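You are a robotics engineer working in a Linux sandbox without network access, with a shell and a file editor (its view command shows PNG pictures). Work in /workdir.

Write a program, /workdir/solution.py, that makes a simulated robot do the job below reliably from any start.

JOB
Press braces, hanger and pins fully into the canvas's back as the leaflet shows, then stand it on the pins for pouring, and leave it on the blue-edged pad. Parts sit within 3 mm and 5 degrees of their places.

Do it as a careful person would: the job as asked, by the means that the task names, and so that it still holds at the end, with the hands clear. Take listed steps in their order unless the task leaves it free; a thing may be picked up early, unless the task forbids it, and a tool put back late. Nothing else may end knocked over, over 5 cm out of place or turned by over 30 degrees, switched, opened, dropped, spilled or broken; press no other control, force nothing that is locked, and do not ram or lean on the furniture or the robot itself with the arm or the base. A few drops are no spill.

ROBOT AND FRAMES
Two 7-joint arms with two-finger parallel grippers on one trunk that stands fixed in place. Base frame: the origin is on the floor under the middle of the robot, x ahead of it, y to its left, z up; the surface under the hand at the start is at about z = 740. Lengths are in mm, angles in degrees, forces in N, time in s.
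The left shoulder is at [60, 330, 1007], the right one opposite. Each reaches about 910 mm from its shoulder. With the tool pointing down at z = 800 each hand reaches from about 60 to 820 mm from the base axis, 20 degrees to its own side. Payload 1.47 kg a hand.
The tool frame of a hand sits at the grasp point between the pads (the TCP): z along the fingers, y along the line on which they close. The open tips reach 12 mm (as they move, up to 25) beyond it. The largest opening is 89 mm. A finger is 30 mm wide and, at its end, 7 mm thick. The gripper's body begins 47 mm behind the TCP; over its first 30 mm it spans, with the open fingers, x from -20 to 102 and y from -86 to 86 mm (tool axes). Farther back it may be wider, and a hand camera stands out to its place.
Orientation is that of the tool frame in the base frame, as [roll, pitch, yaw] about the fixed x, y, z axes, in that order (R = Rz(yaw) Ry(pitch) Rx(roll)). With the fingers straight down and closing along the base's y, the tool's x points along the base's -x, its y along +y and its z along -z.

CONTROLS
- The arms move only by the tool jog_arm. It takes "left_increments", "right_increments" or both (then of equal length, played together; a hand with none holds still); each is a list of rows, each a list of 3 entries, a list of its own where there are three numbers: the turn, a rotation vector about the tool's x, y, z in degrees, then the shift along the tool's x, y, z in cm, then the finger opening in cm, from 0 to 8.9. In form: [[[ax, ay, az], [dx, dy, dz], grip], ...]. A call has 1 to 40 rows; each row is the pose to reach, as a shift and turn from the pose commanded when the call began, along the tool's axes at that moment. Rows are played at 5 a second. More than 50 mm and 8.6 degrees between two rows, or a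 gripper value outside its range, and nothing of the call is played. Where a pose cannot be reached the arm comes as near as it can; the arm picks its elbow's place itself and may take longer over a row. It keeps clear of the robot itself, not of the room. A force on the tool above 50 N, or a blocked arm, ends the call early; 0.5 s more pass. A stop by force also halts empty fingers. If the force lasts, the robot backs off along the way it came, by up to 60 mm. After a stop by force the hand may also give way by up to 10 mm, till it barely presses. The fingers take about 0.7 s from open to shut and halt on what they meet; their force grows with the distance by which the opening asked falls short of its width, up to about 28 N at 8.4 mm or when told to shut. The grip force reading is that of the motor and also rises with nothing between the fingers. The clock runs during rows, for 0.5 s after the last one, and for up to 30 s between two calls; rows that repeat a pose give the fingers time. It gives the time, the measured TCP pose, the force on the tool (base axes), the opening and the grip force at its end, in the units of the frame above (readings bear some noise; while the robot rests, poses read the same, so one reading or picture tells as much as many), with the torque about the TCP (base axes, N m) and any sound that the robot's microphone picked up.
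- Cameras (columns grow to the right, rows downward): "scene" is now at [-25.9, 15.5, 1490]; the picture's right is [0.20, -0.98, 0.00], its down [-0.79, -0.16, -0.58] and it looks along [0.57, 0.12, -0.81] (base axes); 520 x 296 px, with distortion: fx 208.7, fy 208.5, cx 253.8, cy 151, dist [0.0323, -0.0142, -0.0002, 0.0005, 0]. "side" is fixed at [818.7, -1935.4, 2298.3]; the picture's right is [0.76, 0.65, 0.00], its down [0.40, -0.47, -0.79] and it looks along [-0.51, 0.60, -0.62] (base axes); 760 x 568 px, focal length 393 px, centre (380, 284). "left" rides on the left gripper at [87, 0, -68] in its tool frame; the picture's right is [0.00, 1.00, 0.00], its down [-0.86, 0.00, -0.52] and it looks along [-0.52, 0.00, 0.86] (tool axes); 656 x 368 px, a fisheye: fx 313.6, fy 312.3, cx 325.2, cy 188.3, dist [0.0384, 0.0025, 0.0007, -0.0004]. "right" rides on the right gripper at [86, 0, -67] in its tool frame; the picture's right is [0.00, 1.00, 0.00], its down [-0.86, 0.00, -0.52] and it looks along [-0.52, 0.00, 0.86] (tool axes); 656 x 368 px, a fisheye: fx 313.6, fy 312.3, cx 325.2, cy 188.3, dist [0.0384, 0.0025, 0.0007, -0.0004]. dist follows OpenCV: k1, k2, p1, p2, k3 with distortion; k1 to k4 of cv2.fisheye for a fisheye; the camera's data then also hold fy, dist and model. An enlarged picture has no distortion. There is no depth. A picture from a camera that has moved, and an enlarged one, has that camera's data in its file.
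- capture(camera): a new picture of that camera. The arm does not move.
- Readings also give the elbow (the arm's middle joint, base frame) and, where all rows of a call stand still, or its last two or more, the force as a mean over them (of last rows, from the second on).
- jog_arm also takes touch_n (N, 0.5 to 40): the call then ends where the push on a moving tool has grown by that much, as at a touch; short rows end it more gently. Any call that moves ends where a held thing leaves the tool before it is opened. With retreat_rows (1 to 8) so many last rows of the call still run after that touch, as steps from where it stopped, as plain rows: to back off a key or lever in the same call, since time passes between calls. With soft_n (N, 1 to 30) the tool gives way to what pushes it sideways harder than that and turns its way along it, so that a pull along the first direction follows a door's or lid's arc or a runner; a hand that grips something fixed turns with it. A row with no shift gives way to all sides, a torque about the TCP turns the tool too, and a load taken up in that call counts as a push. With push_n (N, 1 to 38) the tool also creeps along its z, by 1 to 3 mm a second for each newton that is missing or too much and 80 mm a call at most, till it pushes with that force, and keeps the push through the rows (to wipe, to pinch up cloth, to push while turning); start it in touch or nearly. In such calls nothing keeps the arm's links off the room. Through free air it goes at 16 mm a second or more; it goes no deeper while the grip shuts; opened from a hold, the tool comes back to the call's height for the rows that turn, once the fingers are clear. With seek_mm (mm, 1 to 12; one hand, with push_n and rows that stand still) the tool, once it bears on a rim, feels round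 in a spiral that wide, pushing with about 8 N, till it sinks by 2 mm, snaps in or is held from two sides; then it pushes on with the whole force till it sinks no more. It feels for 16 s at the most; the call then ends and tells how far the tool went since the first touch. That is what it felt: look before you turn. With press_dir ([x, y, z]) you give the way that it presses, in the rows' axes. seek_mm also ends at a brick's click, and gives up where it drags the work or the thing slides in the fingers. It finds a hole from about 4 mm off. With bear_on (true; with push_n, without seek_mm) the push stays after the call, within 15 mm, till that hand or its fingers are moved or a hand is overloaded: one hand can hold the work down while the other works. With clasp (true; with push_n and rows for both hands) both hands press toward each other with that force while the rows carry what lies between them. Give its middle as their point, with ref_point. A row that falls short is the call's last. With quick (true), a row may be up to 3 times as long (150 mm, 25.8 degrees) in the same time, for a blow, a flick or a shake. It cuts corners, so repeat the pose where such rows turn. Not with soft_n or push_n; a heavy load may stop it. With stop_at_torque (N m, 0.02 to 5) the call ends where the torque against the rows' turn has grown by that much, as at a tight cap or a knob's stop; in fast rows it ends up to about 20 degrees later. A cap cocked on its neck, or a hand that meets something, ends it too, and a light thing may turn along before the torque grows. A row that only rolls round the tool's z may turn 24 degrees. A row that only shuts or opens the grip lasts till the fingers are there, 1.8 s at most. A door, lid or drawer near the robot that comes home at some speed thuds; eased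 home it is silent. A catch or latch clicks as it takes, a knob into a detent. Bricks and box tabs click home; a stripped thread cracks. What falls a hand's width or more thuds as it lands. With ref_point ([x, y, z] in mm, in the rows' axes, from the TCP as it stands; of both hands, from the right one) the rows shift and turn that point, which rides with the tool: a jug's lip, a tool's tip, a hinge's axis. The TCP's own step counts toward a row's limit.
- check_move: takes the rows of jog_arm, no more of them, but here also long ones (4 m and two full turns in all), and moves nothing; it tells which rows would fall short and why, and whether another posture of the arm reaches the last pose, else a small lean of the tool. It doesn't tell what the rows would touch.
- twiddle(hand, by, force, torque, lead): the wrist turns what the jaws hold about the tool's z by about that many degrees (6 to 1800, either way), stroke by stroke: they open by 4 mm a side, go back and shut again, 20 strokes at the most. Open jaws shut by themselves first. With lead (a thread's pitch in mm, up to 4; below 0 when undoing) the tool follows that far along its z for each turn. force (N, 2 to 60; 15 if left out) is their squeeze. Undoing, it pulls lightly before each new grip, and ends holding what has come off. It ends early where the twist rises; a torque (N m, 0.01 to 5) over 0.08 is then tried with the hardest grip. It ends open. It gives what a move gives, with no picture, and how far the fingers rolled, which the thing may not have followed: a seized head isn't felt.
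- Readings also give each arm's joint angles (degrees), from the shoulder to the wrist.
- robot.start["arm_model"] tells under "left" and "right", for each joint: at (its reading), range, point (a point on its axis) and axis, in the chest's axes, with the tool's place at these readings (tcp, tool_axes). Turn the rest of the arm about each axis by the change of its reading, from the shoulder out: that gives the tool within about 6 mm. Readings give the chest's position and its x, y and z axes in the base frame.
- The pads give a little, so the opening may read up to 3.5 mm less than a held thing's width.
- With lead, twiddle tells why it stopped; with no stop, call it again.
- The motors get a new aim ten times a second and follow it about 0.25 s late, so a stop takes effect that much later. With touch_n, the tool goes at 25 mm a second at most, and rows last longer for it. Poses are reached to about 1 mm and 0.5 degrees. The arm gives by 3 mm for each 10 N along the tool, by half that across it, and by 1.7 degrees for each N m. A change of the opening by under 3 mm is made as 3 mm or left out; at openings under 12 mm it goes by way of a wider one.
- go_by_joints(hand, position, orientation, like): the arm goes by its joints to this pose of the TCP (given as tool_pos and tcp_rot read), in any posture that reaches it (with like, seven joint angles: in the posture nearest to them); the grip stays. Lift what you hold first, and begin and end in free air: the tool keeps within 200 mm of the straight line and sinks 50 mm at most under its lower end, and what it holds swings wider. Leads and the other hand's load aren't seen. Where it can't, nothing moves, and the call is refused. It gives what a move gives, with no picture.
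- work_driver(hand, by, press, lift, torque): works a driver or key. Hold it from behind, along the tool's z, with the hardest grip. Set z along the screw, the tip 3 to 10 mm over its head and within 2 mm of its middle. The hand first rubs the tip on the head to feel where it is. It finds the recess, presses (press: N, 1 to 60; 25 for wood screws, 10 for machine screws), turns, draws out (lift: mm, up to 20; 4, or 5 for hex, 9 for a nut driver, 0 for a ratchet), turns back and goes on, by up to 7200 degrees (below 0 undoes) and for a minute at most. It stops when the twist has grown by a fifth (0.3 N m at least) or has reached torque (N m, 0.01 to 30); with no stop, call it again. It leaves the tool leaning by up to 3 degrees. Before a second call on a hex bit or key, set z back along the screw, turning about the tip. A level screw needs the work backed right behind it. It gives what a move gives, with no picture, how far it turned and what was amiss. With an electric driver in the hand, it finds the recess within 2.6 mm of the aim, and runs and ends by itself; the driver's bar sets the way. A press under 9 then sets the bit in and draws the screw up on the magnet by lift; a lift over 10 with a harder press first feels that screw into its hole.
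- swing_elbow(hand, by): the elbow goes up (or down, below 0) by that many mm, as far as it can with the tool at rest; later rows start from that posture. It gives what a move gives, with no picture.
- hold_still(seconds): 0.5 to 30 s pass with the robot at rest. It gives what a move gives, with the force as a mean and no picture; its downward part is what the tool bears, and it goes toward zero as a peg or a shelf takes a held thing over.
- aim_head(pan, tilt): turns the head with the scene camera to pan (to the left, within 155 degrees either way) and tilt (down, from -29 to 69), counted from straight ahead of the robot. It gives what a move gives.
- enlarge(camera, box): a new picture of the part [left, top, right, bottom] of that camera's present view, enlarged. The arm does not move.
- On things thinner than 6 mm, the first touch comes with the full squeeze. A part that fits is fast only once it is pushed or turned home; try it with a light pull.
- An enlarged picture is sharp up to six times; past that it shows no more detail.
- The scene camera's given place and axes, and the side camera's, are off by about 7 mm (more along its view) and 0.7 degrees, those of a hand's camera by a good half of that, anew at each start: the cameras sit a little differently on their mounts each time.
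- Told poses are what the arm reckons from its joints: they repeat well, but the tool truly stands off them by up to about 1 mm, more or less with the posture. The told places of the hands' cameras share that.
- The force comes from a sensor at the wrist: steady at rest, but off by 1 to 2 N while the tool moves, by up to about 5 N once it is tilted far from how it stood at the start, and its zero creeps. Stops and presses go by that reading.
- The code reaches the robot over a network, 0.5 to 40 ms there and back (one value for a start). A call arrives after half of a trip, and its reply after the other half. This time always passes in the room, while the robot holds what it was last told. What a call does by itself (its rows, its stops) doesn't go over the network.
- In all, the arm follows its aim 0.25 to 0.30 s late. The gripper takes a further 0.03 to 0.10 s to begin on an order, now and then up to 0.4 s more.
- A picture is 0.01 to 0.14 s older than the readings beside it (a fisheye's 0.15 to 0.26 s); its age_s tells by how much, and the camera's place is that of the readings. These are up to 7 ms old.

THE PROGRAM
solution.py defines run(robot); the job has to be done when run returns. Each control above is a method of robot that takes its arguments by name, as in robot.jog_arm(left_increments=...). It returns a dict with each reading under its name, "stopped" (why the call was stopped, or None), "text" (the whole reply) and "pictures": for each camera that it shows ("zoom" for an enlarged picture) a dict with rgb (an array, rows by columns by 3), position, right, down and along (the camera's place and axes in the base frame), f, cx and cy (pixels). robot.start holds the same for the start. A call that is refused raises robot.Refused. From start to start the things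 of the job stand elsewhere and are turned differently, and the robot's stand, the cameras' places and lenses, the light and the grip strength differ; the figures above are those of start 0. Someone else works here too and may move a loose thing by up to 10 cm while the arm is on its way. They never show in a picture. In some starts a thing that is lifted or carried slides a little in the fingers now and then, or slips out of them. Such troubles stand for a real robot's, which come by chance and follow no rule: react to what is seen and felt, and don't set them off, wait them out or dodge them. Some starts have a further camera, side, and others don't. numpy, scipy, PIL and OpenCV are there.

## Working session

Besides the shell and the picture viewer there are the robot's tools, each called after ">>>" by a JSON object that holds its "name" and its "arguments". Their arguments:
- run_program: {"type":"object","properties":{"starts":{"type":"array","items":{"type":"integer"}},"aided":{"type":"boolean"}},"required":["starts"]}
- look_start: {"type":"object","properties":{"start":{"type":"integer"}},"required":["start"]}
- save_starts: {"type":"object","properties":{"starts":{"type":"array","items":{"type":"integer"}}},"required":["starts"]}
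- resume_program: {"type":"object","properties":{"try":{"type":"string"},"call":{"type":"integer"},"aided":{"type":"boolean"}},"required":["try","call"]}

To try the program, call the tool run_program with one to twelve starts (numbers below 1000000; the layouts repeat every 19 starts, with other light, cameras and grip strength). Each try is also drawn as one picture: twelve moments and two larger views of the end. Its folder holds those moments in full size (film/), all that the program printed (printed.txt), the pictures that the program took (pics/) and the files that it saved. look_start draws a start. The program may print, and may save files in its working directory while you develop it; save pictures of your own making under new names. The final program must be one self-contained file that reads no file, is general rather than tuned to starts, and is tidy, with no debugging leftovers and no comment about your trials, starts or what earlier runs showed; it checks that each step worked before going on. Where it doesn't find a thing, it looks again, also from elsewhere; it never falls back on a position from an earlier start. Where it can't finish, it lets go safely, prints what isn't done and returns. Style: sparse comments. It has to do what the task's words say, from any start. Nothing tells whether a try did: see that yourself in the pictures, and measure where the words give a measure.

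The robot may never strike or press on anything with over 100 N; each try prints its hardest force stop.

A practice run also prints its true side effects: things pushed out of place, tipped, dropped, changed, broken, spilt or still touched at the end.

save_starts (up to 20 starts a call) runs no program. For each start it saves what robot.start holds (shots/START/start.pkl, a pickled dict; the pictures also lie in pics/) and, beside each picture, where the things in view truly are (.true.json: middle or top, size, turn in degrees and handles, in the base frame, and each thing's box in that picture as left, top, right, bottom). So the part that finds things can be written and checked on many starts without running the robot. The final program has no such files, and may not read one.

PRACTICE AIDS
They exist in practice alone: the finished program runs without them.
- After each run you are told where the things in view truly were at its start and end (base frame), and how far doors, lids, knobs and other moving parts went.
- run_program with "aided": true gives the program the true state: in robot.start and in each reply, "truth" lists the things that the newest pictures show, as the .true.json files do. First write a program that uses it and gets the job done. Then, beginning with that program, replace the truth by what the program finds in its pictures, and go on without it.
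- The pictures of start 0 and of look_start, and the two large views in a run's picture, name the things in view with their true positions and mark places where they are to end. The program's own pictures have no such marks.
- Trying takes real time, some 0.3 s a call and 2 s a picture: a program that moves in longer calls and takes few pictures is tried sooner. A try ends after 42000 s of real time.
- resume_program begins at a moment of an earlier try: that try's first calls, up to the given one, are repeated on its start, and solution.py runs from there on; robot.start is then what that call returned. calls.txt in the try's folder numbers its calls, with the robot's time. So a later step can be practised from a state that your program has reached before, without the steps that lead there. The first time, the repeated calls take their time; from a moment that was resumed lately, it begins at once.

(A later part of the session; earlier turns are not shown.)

```bash
cd /workdir; cat src/e_sight.py src/h_brace.py src/l_run.py
```

```text
FRAME = rectangle(*CANVAS) + rectangle(*(CANVAS - BAR))
POCKETS = [edge for yaw, inner, end in ((0, 139.8, 153.8), (90, 101.7, 115.4), (180, 139.8, 153.8), (270, 101.7, 115.4))
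           for edge in flat(0, 0, 0, yaw)(loop([(inner, 12.85), (end, 12.85), (end, -12.85), (inner, -12.85)])[:3])]
RINGS = np.vstack([PIN_HOLES, HANGER_HOLES])
PAD_EDGES = rectangle(*PAD) + rectangle(*(PAD - PAD_BORDER))

# The leaflet leans back from its foot; its largest black drawing is this far along and up the sheet.
SHEET = Pose(R=turn(X, 62))
SHEET_HALF = np.array([210.0, 150.0])
DRAWING, DRAWING_HALF = np.array([123.5, 66.0, 0.0]), np.array([66.5, 52.0])


def brightness(rgb):
    return np.log(rgb.mean(-1) + 8)


def find_pad(picture):
    grid = Grid(flat(600, 50, TABLE, 0), (400, 500), 5)
    rgb, shown = picture.plan_view(grid)
    blue = np.log(rgb[..., 2] + 12) - np.log(rgb[..., 0] + 12)
    outer, inner = within(*PAD), within(*(PAD - PAD_BORDER))
    score, pad = search_patch(np.clip(blue - np.median(blue[shown]), 0, 0.5) * shown, grid,
                              lambda x, y: outer(x, y) & ~inner(x, y), within(*(PAD + 30)), 350, range(-45, 45, 3))[0]
    dbg('pad', score, pad, fit_outline([picture], pad, PAD_EDGES, (10, 5, 3), step=10))  #DBG
    return fit_outline([picture], pad, PAD_EDGES, (10, 5, 3), step=10)[0] if score > 0.06 else None


def find_leaflet(picture, pad):
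    """The pose of the leaflet's foot, which stands behind the pad."""
    edges, fits = SHEET(rectangle(*SHEET_HALF, y=SHEET_HALF[1]) + 3 * rectangle(*DRAWING_HALF, 0, *DRAWING[:2])), []
    for behind in (170, 240):
        grid = Grid(flat(pad.p[0] + behind, pad.p[1], TABLE, -90) @ SHEET @ Pose((0, 70, 0)), (480, 160), 4)
        dark = -brightness(picture.plan_view(grid)[0])
        for score, drawing in search_patch(dark, grid, within(*DRAWING_HALF), within(*(DRAWING_HALF + 16)), 90, [0], 2, 100):
            middle = picture.on_level(picture.project(drawing.p), TABLE + SHEET(DRAWING)[2])
            starts = [Pose(middle - turn(Z, yaw) @ SHEET(DRAWING), turn(Z, yaw)) for yaw in range(-110, -65, 5)]
            fits += [fit_outline([picture], start, edges, (14, 8, 5), step=10) for start in starts if score > 0.5]
    foot, share = max(fits, key=lambda fit: fit[1], default=(None, 0))
    dbg('leaflet', foot, share)  #DBG
    return foot if share > 0.45 else None


def back_up(picture, canvas):
    """Whether the canvas shows its wooden bars."""
    rgb = picture.sample(picture.project(canvas(along_edges(rectangle(*(CANVAS - BAR / 2)), 20)[0]))[None])[0] + 8
    dbg('back up', np.median(rgb[:, 0] / rgb[:, 2]))  #DBG
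    return np.median(rgb[:, 0] / rgb[:, 2]) > 1.4


def find_ring(picture, place, reach):
    """Where in the picture the dark ring round a hole of the canvas is."""
    grid, spot = Grid(Pose(place), reach + 6.5, 0.25), Grid(Pose(), 6.5, 0.25)
    rgb, shown = picture.plan_view(grid)
    if shown.mean() < 0.5:
        return None
    radius, pixel = np.hypot(spot.x, spot.y), norm(place - picture.camera.p) / picture.f
    ring = np.where(radius < 3.55, np.clip(1.5 * pixel - 0.3, 0, 0.75), radius < 4.95)
    pattern = cv2.GaussianBlur(-ring.astype(np.float32), (0, 0), max(2, 3 * pixel))
    score = cv2.matchTemplate(np.ascontiguousarray(rgb[..., 0]), pattern, cv2.TM_CCOEFF_NORMED)
    row, column = np.unravel_index(score.argmax(), score.shape)
    inside = 0 < row < len(score) - 1 and 0 < column < len(score) - 1
    if score.max() < 0.6 or not inside or not shown[row:row + len(ring), column:column + len(ring)].all():
        return None
    lines = score[row, column - 1:column + 2], score[row - 1:row + 2, column]
    fine = [0.5 * (a - c) / min(a - 2 * b + c, -1e-9) for a, b, c in lines]
    return picture.project(grid.at(*(spot.count + (column, row) + fine)))


def find_rings(picture, canvas, reach, rings):
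    found = [(picture, ring, find_ring(picture, canvas(ring), reach)) for ring in rings]
    return [f for f in found if f[2] is not None]


def fit_rings(sights, canvas):
    def misses(by):
        pose = canvas @ flat(by[0], by[1], 0, by[2])
        return np.concatenate([(p.on_level(uv, BACK) - pose(ring))[:2] for p, ring, uv in sights] + [by / (50, 50, 1)])

    by = least_squares(misses, np.zeros(3), loss='soft_l1', f_scale=0.4).x
    return canvas @ flat(by[0], by[1], 0, by[2])


def fit_camera(sights, canvas):
    """How a hand's camera sits off its told place, and where the canvas is, from rings seen from several sides."""
    def misses(by):
        pose = canvas @ flat(by[6], by[7], 0, by[8])
        for picture, _, _ in sights:
            picture.camera = nudged(picture.told, by[:6])
        return np.concatenate([(p.on_level(uv, BACK) - pose(ring))[:2] for p, ring, uv in sights] +
                              [by[:3] / 12, by[3:6] / 1.5])

    by = least_squares(misses, np.zeros(9), loss='soft_l1', f_scale=0.5).x
    by = least_squares(misses, by, loss='cauchy', f_scale=0.7).x
    allowed = [0.7 + norm(p.camera.p - canvas(ring)) / 130 for p, ring, _ in sights]
    agreeing = (np.linalg.norm(misses(by)[:-6].reshape(-1, 2), axis=1) < allowed).sum()
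    return nudged(Pose(), by[:6]), canvas @ flat(by[6], by[7], 0, by[8]), agreeing


# A brace's frame: origin in the middle of its upper face, x along it; notch is 1 if that face is the notched one, else -1.
Brace = namedtuple('Brace', 'name half seat notch')
LONG = Brace('long brace', np.array([153.5, 12.5, 5.0]), Pose(), 1)
SHORT = Brace('short brace', np.array([115.0, 12.5, 5.0]), flat(0, 0, 0, 90), -1)

# A brace as it was found: the pose of the face that is up, its half sizes in that frame, and how well it shows.
Lying = namedtuple('Lying', 'top half share pictures')
PLAIN = 0.65
NOTCH_STEP = 0.3


def woodiness(rgb):
    return np.log(np.maximum(rgb[..., 0] - rgb[..., 2], 0) + 25)


def find_lath(pictures, half, area, taken):
    """The wooden lath of these half sizes whose faintest side or end shows best, apart from those in the taken boxes."""
    def wood(grid):
        views = [picture.plan_view(grid) for picture in pictures]
        seen = sum(shown for _, shown in views)
        return np.ma.array(sum(woodiness(rgb) * shown for rgb, shown in views) / np.maximum(seen, 1), mask=seen == 0)

    def judged(pose, reaches, roll=0.01):
        pose, _ = fit_outline(pictures, pose, edges, reaches, (8, 5, 10, roll, 3, 3))
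        level = [wood(Grid(pose @ Pose(x * X), (8, 0.6 * b), 2)).filled(0).mean()
                 for x in (a + 12, a - 12, a / 2, -a / 2, 12 - a, -12 - a)]
        wooden = min(level[1:-1]) > table + 0.1 and min(level[1] - level[0], level[-2] - level[-1]) > -0.15
        free = not any((np.abs(box.pose.inv()(pose([60 * X, -60 * X]))[:, :2]) < box.half[:2]).all() for box in taken)
        shares = [fit_outline(pictures, pose, [edge], (1.2,), FIXED, b / 6)[1] for edge in rectangle(a, b)]
        share = min(*shares[::2], np.mean(shares[1::2]) if b < c else min(shares))
        return Lying(pose, half, wooden * free * (share - roll / 60), pictures)

    a, b, c = half
    edges = rectangle(a, b) + 3 * rectangle(a, b)[1::2]
    beyond = [((s * (a + 6), y, 0), (s * (a + 46), y, 0)) for s in (1, -1) for y in (b, -b)]
    yaws, fits = np.arange(0, 180, 1.5), []
    for floor in (18, 3):
        grid = Grid(area.pose.moved((floor + 2 * c) * Z), area.half, 2)
        table = np.ma.median(wood(grid))
        found = search(pictures, grid, edges, yaws, 4, 12, absent=beyond)
        found += search_patch((wood(grid) - table).filled(0), grid, within(a, b), within(a + 30, b + 8), a + 35, yaws, 3, 12)
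        fits += [judged(pose, (8, 4, 2, 1)) for _, pose in found]
    if b < c:
        fits += [judged(fit.top @ Pose(y * Y), (5, 2, 1)) for fit in fits for y in (2 * b, -2 * b)]
    elif max(fit.share for fit in fits) < PLAIN:
        fits += [judged(fit.top @ Pose(-roll / 10 * Y, turn(X, roll)), (4, 2, 1), 6) for fit in fits if fit.share for roll in (22, -22)]
    dbg('lath', half, [(round(float(f.share), 2), f.top) for f in sorted(fits, key=lambda f: -f.share)[:3]])  #DBG
    return max(fits, key=lambda fit: fit.share)


def find_brace(pictures, brace, area, taken):
    """The brace lying flat or, unless that shows plainly, on its edge."""
    lying = find_lath(pictures, brace.half, area, taken)
    if lying.share > PLAIN:
        return lying
    return max(lying, find_lath(pictures, brace.half[[0, 2, 1]], area, taken), key=lambda fit: fit.share)


def wrong_roll(brace, lying):
    """How far the brace has rolled about its length, as told by the steps that its notch makes in the face that is up."""
    def step(y, width):
        views = [picture.plan_view(Grid(lying.top @ Pose(y * Y), (21, width), 0.5)) for picture in lying.pictures]
        profiles = [np.log(rgb + 12).mean(0) for rgb, shown in views if shown.all()]
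        dbg('notch', y, [round(float(np.linalg.norm(p[4:] - p[:-4], axis=1).max()), 2) for p in profiles])  #DBG
        return np.median([np.linalg.norm(p[4:] - p[:-4], axis=1).max() for p in profiles] or NOTCH_STEP)

    if lying.half[1] < lying.half[2]:
        return -90 if brace.notch * (step(2.6, 0.5) - step(-2.6, 0.5)) > 0 else 90
    return 180 if brace.notch * (step(0, 8) - NOTCH_STEP) < 0 else 0


# The hanger's frame: origin in the middle of its back, x along it, y toward its teeth, z away from its prongs.
HANGER = np.array([24.5, 6.0, 8.0])
PRONG = 8.0
HANGER_SEAT = flat(0, HANGER_HOLES[0, 1], HANGER[2], 180)

# The ways in which the hanger lies, each in a frame on the ground under its middle.
Lie = namedtuple('Lie', 'hanger height sides edges')
ON_SIDE = Lie(Pose((0, -4, 6), turn(X, 90)), 12, (-4, 12),
              loop([(24.5, -4), (24.5, 4), (14.5, 4), (14.5, -2.5), (-14.5, -2.5), (-14.5, 4), (-24.5, 4), (-24.5, -4)], 12) +
              [((x + side, 5.5, 6), (x + side, 10.5, 6)) for x in (19, -19) for side in (1.25, -1.25)])
ON_BACK = Lie(Pose(R=turn(X, 180)), 8, (-6, 6),
              rectangle(5, 6, 8, 19.5) + rectangle(5, 6, 8, -19.5) + [((-13, y, 1.5), (13, y, 1.5)) for y in (6, -6)])


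def brassiness(picture, grid):
    rgb, shown = picture.plan_view(grid)
    return shown * (rgb[..., 1] - rgb[..., 2]) / (rgb[..., 0] + 20)


def find_brass(pictures, area):
    grid = Grid(area.pose.moved(10 * Z), area.half, 1.5)
    brass = np.max([brassiness(picture, grid) for picture in pictures], 0)
    return [pose.p for score, pose in match(brass, grid, lambda _: np.full((3, 3), 1 / 9), [0], 3, 60) if score > 0.35]


def brass_at(picture, ground):
    return np.percentile(brassiness(picture, Grid(ground @ Pose(6 * Z), (28, 12), 1)), 96) > 0.37


def find_hanger(pictures, place):
    """The way in which the hanger lies near a place, and that way's frame; None if it is not there."""
    fits = []
    for lie, level in product((ON_SIDE, ON_BACK), (TABLE + 1, BACK)):
        grid = Grid(flat(*place[:2], level + lie.height, 0), 55, 0.7)
        for (_, top), slope in product(search(pictures, grid, lie.edges, range(0, 360, 3), 2, 8), (None, 0, 19, -19)):
            start, tilt = top.moved(-lie.height * Z), 0.01 if slope is None else 10
            if slope:
                start = start.moved((8 if level < BACK else -7) * Z) @ Pose(R=turn(Y, slope))
            ground, share = fit_outline(pictures, start, lie.edges, (4, 3, 1.5, 0.8), (2, 2, 3, tilt, tilt, 4), 1)
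            if share > 0.35 and any(brass_at(picture, ground) for picture in pictures):
                fits.append((share - tilt / 120, lie, ground))
    dbg('hanger fits', [(round(s, 2), lie.height, g) for s, lie, g in sorted(fits, key=lambda f: -f[0])[:5]])  #DBG
    return max(fits, key=lambda fit: fit[0])[1:] if fits else None


def find_block(pictures, area):
    grid = Grid(area.pose.moved(Z * 2 * BLOCK[2]), area.half, 2.5)
    score, pose = search(pictures, grid, rectangle(*BLOCK[:2]), range(0, 180, 2))[0]
    return fit_outline(pictures, pose, rectangle(*BLOCK[:2]))[0] if score > 0.6 else None


def brace_in_view(half, eye):
    """The edges of a brace's end, and of its sides near that end, as seen from a place in its frame."""
    a, b, c = half - 0.15
    return [((a, -b, z), (a, b, z)) for z in (0, -1.85 * c * (eye[0] > a + 5))] * 2 + [((a, y, 0), (a - 150, y, 0)) for y in (b, -b)]


def brace_grip(half, inset=72, lean=0):
    return pinch(np.array([half[0] - inset, 0, lean / 4 - 8]), tool_axes(0, lean), 2 * half[1], 0)


def both_ways(pose):
    return pose, pose @ flat(0, 0, 0, 180)


def pick_brace(bench, name, lying, goals):
    """Picks a brace up by one end and brings it over one of the goals; tells the grip, its pose in the hand, and that goal."""
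    hand, half, gap = bench.left, lying.half, 2 * lying.half[1]
    ways, costs, choices = [], [], []
    for (start, goal), lean, inset in product(goals, (0, 12, 24), (72, 55)):
        grip, high = brace_grip(half, inset, lean), max(start.p[2], BACK + 2 + 2 * half[2]) + 22
        near, over = flat(goal.p[0], start.p[1], high, start.yaw), flat(*goal.p[:2], high, goal.yaw)
        path = [start.moved(45 * Z), start, flat(*start.p[:2], high, start.yaw), near]
        crowding = cramped(bench, start @ grip, gap + 9, name)
        if crowding < 20:
            ways.append([pose @ grip for pose in path + [near.toward(over, k / 5) for k in range(1, 6)] + [goal]])
            costs.append(lean / 6 - inset / 10 + crowding / 3 + bench.worn(start @ grip) / 2)
            choices.append((start, grip, goal))
    if not ways or lying.share < PLAIN and bench.attempt % 3 == 2:
        drag_clear(bench, name, lying.top([(x, 0, 0) for x in (0, 45, -45)]))
        raise Trouble('the %s had to be drawn clear first' % name)
    k = bench.use(hand).begin(ways, costs, gap=gap + 11)
    (start, grip, goal), way = choices[k], ways[k]
    bench.tried.append(start @ grip)
    hand.grip(gap + 11)
    picture = hand.look(start([(half[0] + 15, 0, 0), (half[0] - 130, 0, 0)]), 25)
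    seen, share = fit_outline([picture], start, brace_in_view(half, start.inv()(picture.camera.p)), (4, 2, 1),
                              (4, 3, 3, 0.01, 0.5, 1), 2)
    dbg('pick', start, seen, share)  #DBG
    if share < 0.6:
        raise Trouble('the %s is not where it was' % name)
    pinch_at(hand, seen @ grip, gap, name)
    held = hand.pose.inv() @ seen
    del bench.things[name]
    hand.go(*way[2:-1], speed=120, spin=30)
    return grip, held, goal


def plan_meeting(bench, brace, held, roll):
    """Poses by which the left hand offers the brace's proper face and the right one takes it to its seat."""
    left, right, now = bench.left, bench.right, bench.left.pose @ held
    between = (min(bench.pad.p[0] - 100, 550), 40, BACK + (135 if roll == 180 else 90))
    for yaw, more, seat in product((0, 25, -25, 50, -50), (0, 12, -12), both_ways(bench.canvas @ brace.seat)):
        offered = Pose(between, turn(Z, yaw) @ turn(X, more - abs(roll) / 2) @ now.R)
        upright, over = flat(*between[:2], BACK + 70, offered.yaw), seat.moved(40 * Z)
        giving = [now.toward(offered, k / 4) @ held.inv() for k in range(5)]
        taking = [offered @ Pose(90 * Z), *(offered.toward(upright, k / 3) for k in range(3)),
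                  *(upright.toward(over, k / 5) for k in range(6)), seat]
        taking = [pose @ brace_grip(brace.half) for pose in taking]
        plan = left.plan([giving], gap=40) and right.plan([taking], gap=40)
        if plan:
            dbg('meeting', roll, yaw, more, plan)  #DBG
            return giving, taking, plan.posture, seat
    raise Trouble('the hands cannot meet')


def turn_brace(bench, brace, lying, roll):
    """Passes a brace that has rolled over from the left hand to the right one; tells what pick_brace does."""
    left, right, grip, width = bench.left, bench.right, brace_grip(brace.half), 2 * brace.half[1]
    goals = [(start, goal) for start, r in zip(both_ways(lying.top), (roll, -roll))
             for goal in both_ways(flat(*bench.canvas.p, 0)) if (goal.R @ turn(X, r))[1, 2] < 0.5]
    _, held, goal = pick_brace(bench, brace.name, lying, goals)
    righted = turn(X, 180 if roll == 180 else 90 * goal.R[0, 0]) @ turn(Z, 180)
    held = held @ Pose(-Z * lying.half[2], righted) @ Pose(Z * brace.half[2])
    giving, taking, posture, seat = plan_meeting(bench, brace, held, roll)
    left.go(*giving, speed=120, spin=30)
    right.travel(taking[0], posture)
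    right.grip(width + 16)
    offered = left.pose @ held
    right.go(offered @ Pose(20 * Z) @ grip)
    if right.feel(offered @ grip, 4) > 2.5:
        raise Trouble('the %s was not handed over' % brace.name)
    right.take(brace.name, width, lambda: right.move(taking[-2]) or right.feel(taking[-1], 4))
    held = right.pose.inv() @ offered
    left.grip(left.gap + 16)
    left.go(left.pose @ Pose(-90 * Z), speed=100)
    left.park()
    right.go(*taking[2:-1], speed=120, spin=30)
    return grip, held, seat


def aim_brace(bench, hand, brace, grip, held, seat):
    """Looks at the held brace and the pocket under its end together; tells its pose in the hand."""
    for _ in range(2):
        goal = bench.canvas @ seat
        hand.go(goal @ Pose((-12, 0, 45)) @ grip)
        picture = hand.look(goal([(brace.half[0] + 30, 0, 0), (0, 0, 0)]), 25)
        starts = [Pose(x * X).swung(turn(Y, a), held.inv()(20 * Z)) for x in (0, -6, 6) for a in (0, -5, 5, -10, 10)]
        seen, share = refit([picture], hand.pose @ held, brace_in_view(brace.half, held.inv()(MOUNT.p)), starts,
                            (3, 1.5, 0.8), (5, 1, 1, 0.01, 1, 0.5), 2)
        dbg('held', hand.pose.inv() @ seen, share)  #DBG
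        if share < 0.6:
            raise Trouble('the %s has shifted in the fingers' % brace.name)
        held = hand.pose.inv() @ seen
        picture.hide(seen(corners(brace.half + (2, 2, 1)) - Z * brace.half[2]))
        if bench.check_canvas(picture):
            return held
        bench.see_canvas(hand)
    raise Trouble('the pockets for the %s were not found' % brace.name)


def lay_brace(bench, brace):
    lying = bench.see_brace(brace)
    roll = wrong_roll(brace, lying)
    if roll:
        hand, (grip, held, goal) = bench.right, turn_brace(bench, brace, lying, roll)
    else:
        goals = list(product(both_ways(lying.top), both_ways(bench.canvas @ brace.seat)))
        hand, (grip, held, goal) = bench.left, pick_brace(bench, brace.name, lying, goals)
    seat = bench.canvas.inv() @ goal

    def height():
        return (hand.pose @ held).p[2] - BACK

    for _ in range(5):
        held = aim_brace(bench, hand, brace, grip, held, seat)
        goal = bench.canvas @ seat @ held.inv()
        hand.go(goal.moved(15 * Z))
        hand.settle(goal.moved(15 * Z), 2)
        hand.feel(goal.moved(2 * Z), 4)
        dbg('lay', height(), hand.read('torque'))  #DBG
        if height() > 2.6:
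            wiggle(hand, bench.canvas.p, 5, 2.2, 1.1)
            dbg('wiggled', height(), hand.read('torque'))  #DBG
        if height() < 4.5:
            hand.push(8, [hand.pose] * 5)
            hand.push(1, [hand.pose] * 4)
            hand.release(35)
            return bench.see_canvas(hand)
        hand.go(hand.pose.moved(20 * Z), speed=50)
    raise Trouble('the %s did not go into its pockets' % brace.name)


def fit_brace(bench, brace):
    reach = brace.half[0] - 25
    fit(bench, brace.name, lambda: lay_brace(bench, brace), brace.seat([(x, 0, 0) for x in (28 * (brace is LONG), reach, -reach)]),
        Box(brace.seat @ Pose(-Z * brace.half[2]), brace.half))


PREPARING = [('finding the canvas', Bench.survey),
             ('measuring the left camera', lambda bench: bench.calibrate(bench.left)),
             ('finding the pad', Bench.see_pad),
             ('measuring the right camera', lambda bench: bench.calibrate(bench.right)),
             ('finding the small parts', see_hanger),
             ('finding the braces', lambda bench: [bench.see_brace(brace) for brace in (SHORT, LONG)]),
             ('laying out the canvas', lay_out_canvas)]
FITTING = [('fitting the long brace', lambda bench: fit_brace(bench, LONG)),
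           ('fitting the short brace', lambda bench: fit_brace(bench, SHORT)),
           ('fitting the hanger', fit_hanger),
           ('fitting the first pin', lambda bench: fit_corner(bench, 2)),
           ('fitting the second pin', lambda bench: fit_corner(bench, 0)),
           ('fitting the third pin', lambda bench: fit_corner(bench, 1)),
           ('fitting the fourth pin', lambda bench: fit_corner(bench, 3)),
           ('checking the pins', check_corners)]
STEPS = PREPARING + FITTING + [('standing the canvas on its pins', turn_over)]


def accomplish(bench, name, step):
    bench.readings['snaps'], bench.tried = 0, []
    for bench.attempt in range(10):
        try:
            if bench.attempt and (name, step) in FITTING:
                lay_out_canvas(bench, bench.facing, 60 if bench.attempt < 4 else 15)
            step(bench)
            state(bench)  #DBG
            return True
        except Exception as trouble:
            print('While %s: %s.' % (name, trouble))
            dbg('TROUBLE', name, trouble, 'call', bench.robot.n)  #DBG
            if not isinstance(trouble, (Trouble, bench.robot.Refused)): import traceback; print(traceback.format_exc())  #DBG
            for hand in sorted((bench.left, bench.right), key=lambda hand: bool(hand.load)):
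                with suppress(Trouble, bench.robot.Refused):
                    hand.let_go()
    return False


def run(robot):
    bench = Bench(robot)
    first = restore(bench) if 'RESUMED' in globals() else 0  #DBG
    for k, (name, step) in enumerate(STEPS):
        if k < first: continue  #DBG
        bench.step = k + 1  #DBG
        if not accomplish(bench, name, step):
            print('Not done: %s.' % ', '.join(name for name, _ in STEPS[k:]))
            break
    else:
        print('The canvas stands on its pins on the pad.')
    for hand in (bench.left, bench.right):
        with suppress(Trouble, robot.Refused):
            hand.park()
```

```bash
cd /workdir; cat src/g_press.py src/i_hanger.py; cat /tmp/m.py; cat dev/off.py dev/fake.py
```

```text
def lowest_finger(pose, gap):
    balls = finger_balls(gap)
    return (pose(balls[:, :3])[:, 2] - balls[:, 3]).min()


def cramped(bench, pose, gap, name):
    """The cost of bringing the open fingers down to a pose round the named thing; high where they would touch."""
    room = finger_room([pose.moved(z * Z) for z in (0, 8, 18)], gap, bench.boxes(but=(name, 'canvas cloth'))).min()
    return max(0, 6 - room) / 2 if room > 1 and lowest_finger(pose, gap) > TABLE + 0.5 else 99


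def approach(bench, hand, options):
    """Brings the hand over the cheapest grip that it has room for and can reach; tells that option.

    An option is the thing's name and pose, the grip in its frame, the width gripped and a cost.
    """
    ranked = []
    for name, pose, grip, width, cost in options:
        crowding, worn = cramped(bench, pose @ grip, width + 9, name), bench.worn(pose @ grip)
        if crowding < 20 and worn < 8:
            ranked.append((cost + crowding + worn, (name, pose, grip, width)))
    ranked.sort(key=lambda option: option[0])
    for batch in (ranked[:25], ranked[25:200]):
        ways = [[(pose @ grip).moved(z * Z) for z in (70, 0)] for _, (_, pose, grip, _) in batch]
        found = batch and hand.plan(ways, [cost for cost, _ in batch], batch[0][1][3] + 9)
        if found:
            bench.tried.append(ways[found.number][1])
            hand.travel(ways[found.number][0], found.posture)
            return batch[found.number][1]
    return None


def pinch_at(hand, pose, width, name):
    """Lowers the open fingers round a thing and shuts them on it."""
    def put_back():
        hand.begin([[pose.moved(45 * Z)]])
        hand.feel(pose, 4)

    hand.go(pose.moved(20 * Z))
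    hand.settle(pose.moved(20 * Z), 1)
    if hand.feel(pose, 4) > 2.5:
        raise Trouble('the fingers met something over the ' + name)
    hand.take(name, width, put_back)


def put_aside(bench, hand, points, pitches=(0,)):
    """Lays a small thing, whose outermost points are given in the tool's frame, on a free spot that is easy to reach.

    The hand is turned by one of the pitches about the line on which it closes.
    """
    spots = bench.pad([(x, y, 0) for x in range(-150, 121, 15) for y in range(-440, 100, 15)])
    room = np.min([box_distance(box, spots + 10 * Z) for box in bench.boxes()], 0)
    cost = np.maximum(0, 75 - room) / 8 + np.abs(np.linalg.norm((spots - bench.right.shoulder)[:, :2], axis=1) - 470) / 60
    options = [(k, a, pitch) for k in np.argsort(cost)[:36:6] for a in (0, 50, -50, 100, -100) for pitch in pitches]
    poses = []
    for k, a, pitch in options:
        R = turn(Z, a) @ hand.pose.R @ turn(Y, pitch)
        thing = points @ R.T
        poses.append(Pose(spots[k] - np.append(thing.mean(0)[:2], thing[:, 2].min()), R))
    pose = poses[hand.begin([[p.moved(50 * Z), p] for p in poses], [cost[k] + abs(a) / 100 for k, a, _ in options])]
    hand.go(pose.moved(15 * Z))
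    hand.feel(pose.moved(0.5 * Z), 3)
    hand.release(50)


def fingertips_at(place, azimuth, lean):
    """The pose of a shut hand that bears on a place from above."""
    return Pose(place, tool_axes(azimuth, lean)) @ Pose((13 * np.sign(lean), 0, -tip(0) - 2 * np.tan(np.radians(abs(lean)))))


def drag_clear(bench, name, spots):
    """Draws a thing that the fingers have no room to grip into the open, by bearing lightly on a spot on its top."""
    boxes, thing = bench.boxes(but=(name, 'canvas cloth')), bench.things[name]
    outline = thing.pose(along_edges(rectangle(*thing.half[:2]), 10)[0])
    way = max((28 * heading(a) for a in range(0, 360, 15)),
              key=lambda way: np.minimum(np.min([box_distance(box, outline + way) for box in boxes], 0), 25).mean()
              - 3 * bench.exposure(thing.pose.p + way))
    poses = [(fingertips_at(spot, a, lean), lean / 8) for spot in spots for a in range(0, 360, 30) for lean in (0, 15)]
    costs = [cost + bench.worn(pose) + max(0, 3 - finger_room([pose, pose.moved(way)], 0, boxes).min()) for pose, cost in poses]
    ways = [[pose.moved(45 * Z), pose, pose.moved(way)] for pose, _ in poses]
    hand = min((bench.left, bench.right), key=lambda hand: norm(hand.shoulder - thing.pose.p))
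    bench.use(hand).grip(0)
    above, pose, _ = ways[hand.begin(ways, costs, skip=(name,))]
    bench.tried.append(pose)
    dbg('drag', name, pose, way)  #DBG
    hand.go(pose.moved(12 * Z))
    hand.feel(pose.moved(-4 * Z), 2)
    hand.push(2.5, [hand.pose.moved(share * way) for share in np.linspace(0, 1, 15)])
    hand.go(above.moved(way), speed=80)


def bring_fingertips(bench, place, skip):
    """Brings a shut hand over a place, as upright as can be; tells the hand, its azimuth and its lean."""
    for leans in ((0,), (5, 10), (16, 24)):
        options = [(a, lean) for lean in leans for a in (0, -40, 40, -80, 80)]
        for hand in sorted((bench.left, bench.right), key=lambda h: norm(h.pose.p - place) + 2 * norm(h.shoulder - place)):
            out = bearing(place - hand.shoulder)
            poses = [fingertips_at(place, out + a, lean) for a, lean in options]
            found = hand.plan([[pose.moved(40 * Z), pose.moved(-12 * Z)] for pose in poses],
                              [lean / 4 + abs(a) / 200 for a, lean in options], 0, skip)
            if found:
                bench.use(hand).travel(poses[found.number].moved(40 * Z), found.posture)
                return hand, out + options[found.number][0], options[found.number][1]
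    raise Trouble('no hand reaches the place to press')


def press(bench, spot, name):
    """Presses on a spot, given in the canvas's frame, ever harder until the part snaps home; tells how proud it stands."""
    for _ in range(3):
        hand, azimuth, lean = bring_fingertips(bench, bench.canvas(spot), ('canvas', 'fitted ' + name))
        hand.grip(0)
        if bench.check_canvas(hand.look(bench.canvas(spot), 130)):
            break
        bench.see_canvas(hand)
    else:
        raise Trouble('the canvas is not where it was')
    pose = fingertips_at(bench.canvas(spot), azimuth, lean)
    hand.go(pose.moved(15 * Z))
    if hand.move(pose.moved(-5 * Z), speed=20, touch_n=4):
        dbg('press', hand.side, lean, name, spot, hand.pose.p[2] - pose.p[2])  #DBG
        for force in (12, 20, 26, 32, 38, 38):
            if force == 12 or not bench.snaps:
                hand.push(force, [hand.pose] * 10, soft_n=1)
                dbg('   ', force, hand.force, hand.pose.p - pose.p, bench.snaps)  #DBG
    proud = hand.pose.p[2] - pose.p[2]
    hand.ease_off()
    hand.go(pose.moved(40 * Z))
    return proud


def shows_in_seat(bench, box):
    """Whether a part's outline is seen where it belongs, as when it has fallen there from the hand."""
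    picture = bench.see_canvas(bench.left)
    top = bench.canvas @ box.pose.moved((box.half[2] + 1) * Z)
    share = fit_outline([picture], top, rectangle(*box.half[:2]), (2.5, 1.2), (1, 1, 1, 0.01, 0.5, 0.5), 1.5)[1]
    dbg('in seat', share)  #DBG
    return share > 0.6


def fit(bench, name, lay, spots, box):
    """Lays a part in its seat, unless it lies there already, and presses it until it is heard to snap home."""
    if not (name in bench.fitted or bench.snaps or bench.attempt % 2 and shows_in_seat(bench, box)):
        lay()
    bench.fitted[name] = box
    bench.put_canvas(bench.canvas)
    for spot in spots:
        proud = press(bench, spot, name)
        if bench.snaps:
            bench.readings['snaps'] = 0
            return
        if proud < -3.5:
            break
    del bench.fitted[name]
    bench.put_canvas(bench.canvas)
    raise Trouble('the %s did not snap home' % name)


def wiggle(hand, part, force, radius, twist=0.0):
    """Bears down lightly while the held part goes round a widening spiral, so that it drops into its seat."""
    here = hand.pose
    angles, radii = 0.8 * np.arange(39), np.linspace(0.3, 1, 39)
    hand.push(force, [here.swung(turn(Z, twist * r * np.sin(1.7 * a)), part).moved(radius * r * heading(np.degrees(a)))
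                      for a, r in zip(angles, radii)] + [here])


LENGTH, WIDTH = 2 * HANGER[:2]
HANGER_CORNERS = np.vstack([corners(HANGER * (1, 1, 0.5)) - Z * HANGER[2] / 2, [(x, 0, -HANGER[2] - PRONG) for x in (19, -19)]])


def see_hanger(bench):
    """Finds the loose hanger; tells the way in which it lies, and that way's frame."""
    bench.things.pop('loose hanger', None)
    for hand, area, pictures in bench.see_small_parts():
        for place in find_brass(pictures, area):
            close = []
            for slants in ((0, 15, 30), (30, 45, 15)):
                hand.visit(place, 170, slants, off=6)
                close.append(hand.look(place, 62))
            found = find_hanger(close, place)
            dbg('hanger', place, found and found[1], true(bench.robot, 'sawtooth hanger'))  #DBG
            if found:
                lie, ground = found
                floor = TABLE + CLOTH * bench.over_canvas(ground.p)
                if ground.p[2] < floor + 4 and lies_level(ground):
                    ground, _ = fit_outline(close, flat(*ground.p[:2], floor, ground.yaw), lie.edges, (1.5, 0.8), step=1)
                bench.things['loose hanger'] = Box(ground @ Pose((0, np.mean(lie.sides), 6)), np.array([24.5, 8, 6]))
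                return lie, ground
    raise Trouble('the hanger was not found')


def end_grips(ground, leans, rolls):
    options = []
    for azimuth, lean, roll, offset in product((90, -90), leans, rolls, (0, 8, -8)):
        rise = 1.2 + (15 - abs(offset)) * np.sin(np.radians(abs(lean))) + 0.55 * abs(roll)
        grip = pinch(rise * Z, tool_axes(azimuth, lean) @ turn(X, roll), LENGTH, 0) @ Pose((offset, 0, 0))
        options.append(('loose hanger', ground, grip, LENGTH, abs(offset) / 8 + abs(lean) / 10 + abs(roll) / 2))
    return options


def cross_grips(lie, ground):
    width = np.ptp(lie.sides)
    return [('loose hanger', ground, pinch(np.array([x, np.mean(lie.sides), 1.2]), tool_axes(azimuth), width, 0), width, 4)
            for azimuth in (0, 180) for x in (9, -9, 19, -19, 29, -29)]


def take_hanger(bench, hand, lie, ground, grip, width):
    """Grips the hanger, starting from above the grip; tells its pose in the hand."""
    hand.grip(width + 11)
    hand.go((ground @ grip).moved(40 * Z))
    picture = hand.look(ground(6 * Z), 40)
    seen, share = fit_outline([picture], ground, lie.edges, (2, 1), (2, 2, 0.01, 0.01, 0.01, 4), 1)
    dbg('take hanger', seen, share)  #DBG
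    if share < 0.23:
        raise Trouble('the hanger is not where it was')
    pinch_at(hand, ground @ grip, width, 'hanger')
    del bench.things['loose hanger']
    held = hand.pose.inv() @ ground @ lie.hanger
    held.p[1] = 0
    hand.go(hand.pose.moved(40 * Z), speed=100)
    return held


def pick_hanger(bench):
    """Takes the hanger by its ends in the upright right hand, after laying it elsewhere if need be; tells its pose there."""
    for _ in range(4):
        lie, ground = see_hanger(bench)
        choice = lies_level(ground) and approach(bench, bench.use(bench.right), end_grips(ground, [0], [0]))
        if choice:
            return take_hanger(bench, bench.right, lie, *choice[1:])
        grips = end_grips(ground, (0, 12, -12, 25, -25, 38, -38), (0, 6, -6)) + cross_grips(lie, ground)
        for hand in (bench.right, bench.left):
            choice = approach(bench, bench.use(hand), grips)
            if choice:
                put_aside(bench, hand, take_hanger(bench, hand, lie, *choice[1:])(HANGER_CORNERS))
                break
        else:
            drag_clear(bench, 'loose hanger', ground([(x, 0, lie.height) for x in (0, 19, -19)]))
    raise Trouble('the hanger could not be picked up')


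def held_hanger(hand, held):
    """Looks at the hanger in the left hand; tells its pose there."""
    picture, pose = hand.look(hand.pose(held.p), 34), hand.pose @ held
    a, b, c = HANGER - 0.1
    x = a * np.sign(held.R[0, 0])
    end = [(x, b, 0), (x, b, -c), (x, -b, -c), (x, -b, 0)]
    seen, share = refit([picture], pose, rectangle(a, b) + list(zip(end, end[1:])), [Pose(x * X) for x in (0, 3, -3, 6, -6)],
                        (2, 1, 0.5), (3, 0.5, 2, 0.5, 3, 0.5), 0.8)
    dbg('held hanger', hand.pose.inv() @ seen, share)  #DBG
    if share < 0.6:
        raise Trouble('the hanger has shifted in the fingers')
    return hand.pose.inv() @ seen @ flat(0, 0, 0, 180 * (toothed(picture, seen) < -0.1))


def toothed(picture, hanger):
    """Above zero if the teeth are on the side that the hanger's y points to."""
    x = np.arange(-11.4, 11.5, 0.2)
    wave = np.exp(2j * np.pi * x / 5.7)
    swings = []
    for side in (1, -1):
        points = np.stack(np.broadcast_arrays(x, side * np.array([[4.6], [5.0], [5.4]]), 0), -1)
        rgb = np.log(picture.sample(picture.project(hanger(points))) + 12).mean(0)
        swings.append(norm(np.abs(wave @ (rgb - rgb.mean(0)))) / len(x))
    dbg('teeth', swings)  #DBG
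    return swings[0] - swings[1]


def hand_over(bench, held):
    """The left hand takes the hanger from the right one, from behind; tells its pose in the left hand."""
    left, right = bench.left, bench.right
    grip = pinch(np.array([6.0, 0, 0]), tool_axes(180), WIDTH, 6.5)
    head_on = held.R[2, 2] > 0.5
    if head_on and held.R[0, 1] < 0:
        held = held @ flat(0, 0, 0, 180)
    for yaw, roll in product((0, 25, -25, 50, -50), (90, 80, 100) if head_on else (45, 60, 30)):
        hanger = Pose(bench.canvas.p + (140 if head_on else 75) * Z, turn(Z, 180 + yaw) @ turn(X, roll))
        give, take = hanger @ held.inv(), hanger @ grip
        ways = [[pose @ Pose(-Z * back) for back in (90, 0)] for pose in (give, take)]
        plans = [hand.plan([way], gap=70, fingers=True) for hand, way in zip((right, left), ways)]
        if all(plans):
            break
    else:
        raise Trouble('the hands cannot meet')
    dbg('hand over', roll, yaw, plans)  #DBG
    right.travel(ways[0][0], plans[0].posture)
    left.travel(ways[1][0], plans[1].posture)
    left.grip(WIDTH + 14)
    right.go(give)
    hanger, pictures = right.pose @ held, []
    for back in (60, 25):
        left.go(hanger @ grip @ Pose(-Z * back))
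        pictures.append(left.look(hanger.p, 34))
    sides = [((-20, y, 0), (20, y, 0)) for y in (HANGER[1], -HANGER[1])]
    seen, share = refit(pictures, hanger, sides, [Pose(y * Y) for y in (0, 3, -3)], (2, 1, 0.5), (0.01, 3, 1, 0.01, 0.01, 1), 0.8)
    teeth = sum(toothed(picture, seen) for picture in pictures)
    dbg('offered', hanger, seen, share, true(bench.robot, 'sawtooth hanger'))  #DBG
    if share < 0.45:
        raise Trouble('the hanger has shifted in the fingers')
    left.go(seen @ grip @ Pose(-Z * 14))
    if left.feel(seen @ grip, 4) > 2.5:
        raise Trouble('the hanger was not handed over')
    held = left.pose.inv() @ seen @ flat(0, 0, 0, 180 * (teeth < 0))
    left.take('hanger', WIDTH, lambda: put_aside(bench, left, held(HANGER_CORNERS)))
    right.grip(LENGTH + 14)
    right.go(right.pose @ Pose(-Z * 90), speed=100)
    return held


def lay_hanger(bench):
    hand = bench.left
    held = hand_over(bench, pick_hanger(bench))
    bench.use(hand)

    def height():
        return (hand.pose @ held).p[2] - BACK - HANGER[2]

    for _ in range(5):
        held = held_hanger(hand, held)
        goal = bench.canvas @ HANGER_SEAT @ held.inv()
        hand.begin([[goal.moved(-30 * bench.canvas.R[:, 1]) @ Pose((-35, 0, -45)), goal]], skip=BARE)
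        if not bench.check_holes(hand.look(bench.canvas(HANGER_HOLES), 70), HANGER_HOLES):
            bench.see_canvas(hand)
            continue
        held = held_hanger(hand, held)
        goal = bench.canvas @ HANGER_SEAT @ held.inv()
        hand.go(goal.moved(12 * Z))
        hand.settle(goal.moved(12 * Z), 2)
        hand.feel(goal.moved(1.5 * Z), 4)
        dbg('lay', height(), hand.force)  #DBG
        if height() > 4:
            wiggle(hand, bench.canvas(HANGER_SEAT.p), 4, 2.2, 1.5)
            dbg('wiggled', height(), hand.force)  #DBG
        if height() < 4:
            hand.push(4, [hand.pose] * 4, soft_n=1)
            dbg('pushed', height(), hand.force, lowest_finger(hand.pose, WIDTH) - BACK)  #DBG
            hand.shift(Z * max(1.5, BACK + 2 - lowest_finger(hand.pose, WIDTH)))
            return hand.release(35)
        hand.go(hand.pose.moved(25 * Z), speed=50)
    raise Trouble('the hanger did not go into its holes')


def fit_hanger(bench):
    fit(bench, 'hanger', lambda: lay_hanger(bench), HANGER_SEAT([(x, 0, 0) for x in (0, 19, -19)]),
        Box(HANGER_SEAT @ Pose(-Z * HANGER[2] / 2), HANGER * (1, 1, 0.5)))


from fake import *
from multiprocessing import Pool
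def one(n):
    b=parked(bench(n)); out=[]; got=[]
    sol.dbg=lambda *a: got.append(a)
    for br,roll,yaw in product((LONG,SHORT),(180,90),(0,180)):
        half=br.half if roll==180 else br.half[[0,2,1]]
        grip=brace_grip(half); goal=flat(*b.canvas.p[:2],BACK+24+2*half[2],yaw)
        f=b.left.plan([[goal@grip,flat(*b.canvas.p,yaw)@grip]],gap=36)
        if not f: out.append('  -  '); continue
        setq(b,b.left,f.posture)
        righted = turn(X, 180 if roll == 180 else 90 * goal.R[0, 0]) @ turn(Z, 180)
        held=grip.inv()@Pose(-Z*half[2],righted)@Pose(Z*5)
        try: plan_meeting(b,br,held,roll); out.append('%d,%d/%.0f'%(got[-1][2],got[-1][3],got[-1][4].cost))
        except Trouble: out.append('FAIL')
    return '%2d %s '%(n,b.canvas.p[:2].round())+' '.join('%9s'%o for o in out)
print('\n'.join(Pool(8).map(one,range(19))))
import sys, glob, json, time
sys.path.insert(0,'/workdir/dev')
import sol
from sol import *
sol.dbg=lambda *a: print(*a)
def load(f,corr=Pose()):
    d=json.load(open(f[:-4]+'.json')); d['rgb']=cv2.imread(f)[:,:,::-1].copy(); p=Picture(d,corr); p.name=f; return p
def truth(n):
    out={}
    for f in sorted(glob.glob('/workdir/shots/%d/pics/*.true.json'%(n%19))):
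        for t in json.load(open(f))['things']:
            c=t.get('centre',t.get('top'))
            l=out.setdefault(t['name'],[])
            if not any(np.allclose(c,o[0]) for o in l): l.append((np.array(c),t['yaw'],t.get('tilt')))
    return out
SETS={int(d.split('start')[1]):sorted(glob.glob(d+'/pics/*zoom.png')) for d in glob.glob('/workdir/runs/00[67]_start*')}
def draw(p,pose=None,edges=(),im=None,col=(0,255,0),k=1):
    if im is None: im=cv2.resize(np.clip(p.rgb,0,255).astype(np.uint8)[:,:,::-1].copy(),None,fx=k,fy=k,interpolation=cv2.INTER_CUBIC)
    for e in edges:
        a,b=((p.project(pose(e))+0.5)*k-0.5)*16
        cv2.line(im,tuple(int(v) for v in a),tuple(int(v) for v in b),col,1,cv2.LINE_AA,4)
    return im
def mont(ims,cols,W=None,out='/workdir/dev/a.png'):
    if W: ims=[cv2.resize(i,None,fx=W/i.shape[1],fy=W/i.shape[1],interpolation=cv2.INTER_AREA) for i in ims]
    H=max(i.shape[0] for i in ims); W=max(i.shape[1] for i in ims)
    ims=[cv2.copyMakeBorder(i,0,H-i.shape[0],0,W-i.shape[1],0) for i in ims]
    while len(ims)%cols: ims.append(np.zeros_like(ims[0]))
    cv2.imwrite(out,np.vstack([np.hstack(ims[k:k+cols]) for k in range(0,len(ims),cols)]))
def draw_pin(p,pin,im=None,col=(0,255,0)):
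    E=[e for r,z in sol.PIN_PROFILE[1:-1] for e in loop([r*heading(a)[:2] for a in range(0,360,10)],z)]+[((0,0,0),(0,0,-NEEDLE))]
    return draw(p,pin,E,im,col)
class FH:
    def __init__(s,p,gap,corr): s.pose=p.told@MOUNT.inv(); s.gap=gap; s.correction=corr
def hide(p,gap,corr): Hand.hide_fingers(FH(p,gap,corr),p)

def runpic(run,*calls):
    """pictures of a run by the call numbers in its log, with that run's camera corrections"""
    import re
    d=(glob.glob('/workdir/runs/%s'%run) or glob.glob('/workdir/runs/%s*'%run))[0]
    lines=[l for l in open(d+'/log.txt') if ' pic ' in l and 'box' in l]
    files=sorted(glob.glob(d+'/pics/*zoom.png'),key=lambda f:int(f.split('/')[-1].split('_')[0]))[-len(lines):]
    st=sorted(glob.glob(d+'/state*.py'),key=lambda f:int(re.findall(r'state(\d+)',f)[0]))
    corr={}
    if st:
        for side,txt in re.findall(r'b\.(\w+)\.correction=(.*)',open(st[-1]).read()): corr[side]=eval(txt)
    out=[]
    for c in calls:
        k=[i for i,l in enumerate(lines) if l.startswith('  #%d pic'%c)][0]
        out.append(load(files[k],corr.get(re.findall(r"'camera': '(\w+)'",lines[k])[0],Pose())))
    return out
from off import *
import pickle
class Fake:
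    def __init__(s,n): s.start=pickle.load(open('/workdir/shots/%d/start.pkl'%(n%19),'rb')); s.truth=None
def bench(n,pins=None):
    b=Bench(Fake(n)); T=truth(n)
    b.pad=flat(*T['blue-edged pad'][0][0],0)
    c,yaw,_=T.get('leaflet',[(b.pad.p+(285,0,133),-90,0)])[0]; foot=flat(*c,yaw); b.put_leaflet(flat(*(c-turn(Z,yaw)@SHEET((0,150,0)))[:2],TABLE,yaw))
    c,yaw,_=T['pin block'][0]; b.things['block']=Box(flat(*c,yaw),np.array([55.,90,10]))
    c,yaw,_=T.get('brace rest',[(b.pad.p+(0,340,10),-90,0)])[0]; b.things['rest']=Box(flat(*c,yaw),np.array([56.,112,10]))
    if pins: b.put_pins(pins)
    b.put_canvas(work_place(b,90))
    return b
def scan_pins(n):
    import os
    d='/workdir/runs/010_start%d'%n; f=d+'/pins.pkl'
    if not os.path.exists(f):
        F=sorted(glob.glob(d+'/pics/*zoom.png'))[-4:-1]; cal=pickle.load(open(d+'/cal.pkl','rb')); P=[load(x,Pose(cal[2],cal[3])) for x in F]
        pad=flat(*truth(n)['blue-edged pad'][0][0],0); old=sol.dbg; sol.dbg=lambda*a:None
        pins=find_pins(P,Box(pad@Pose((10,-340,0)),(270,200))); sol.dbg=old
        pickle.dump([(p.p,p.R) for p in pins],open(f,'wb'))
    return [Pose(*p) for p in pickle.load(open(f,'rb'))]
def setq(b,h,q):
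    p,R=(a[0] for a in h.chain.forward(q[None])[:2])
    b.readings[h.side+'_joint angles']=q; b.readings[h.side+'_tool_pos']=p; b.readings[h.side+'_tcp_rot']=Rotation.from_matrix(R).as_euler('xyz',degrees=True)
def parked(b):
    for h in (b.left,b.right): setq(b,h,h.plan([[h.rest]])[1])
    return b
def benchof(run,state):
    b=Bench(Fake(int(run.split('start')[1]))); b.readings.update(left_gripper_force=0,right_gripper_force=0)
    g=dict(globals()); exec(open('/workdir/runs/%s/state%d.py'%(run,state)).read(),g); g['restore'](b)
    return parked(b)
```

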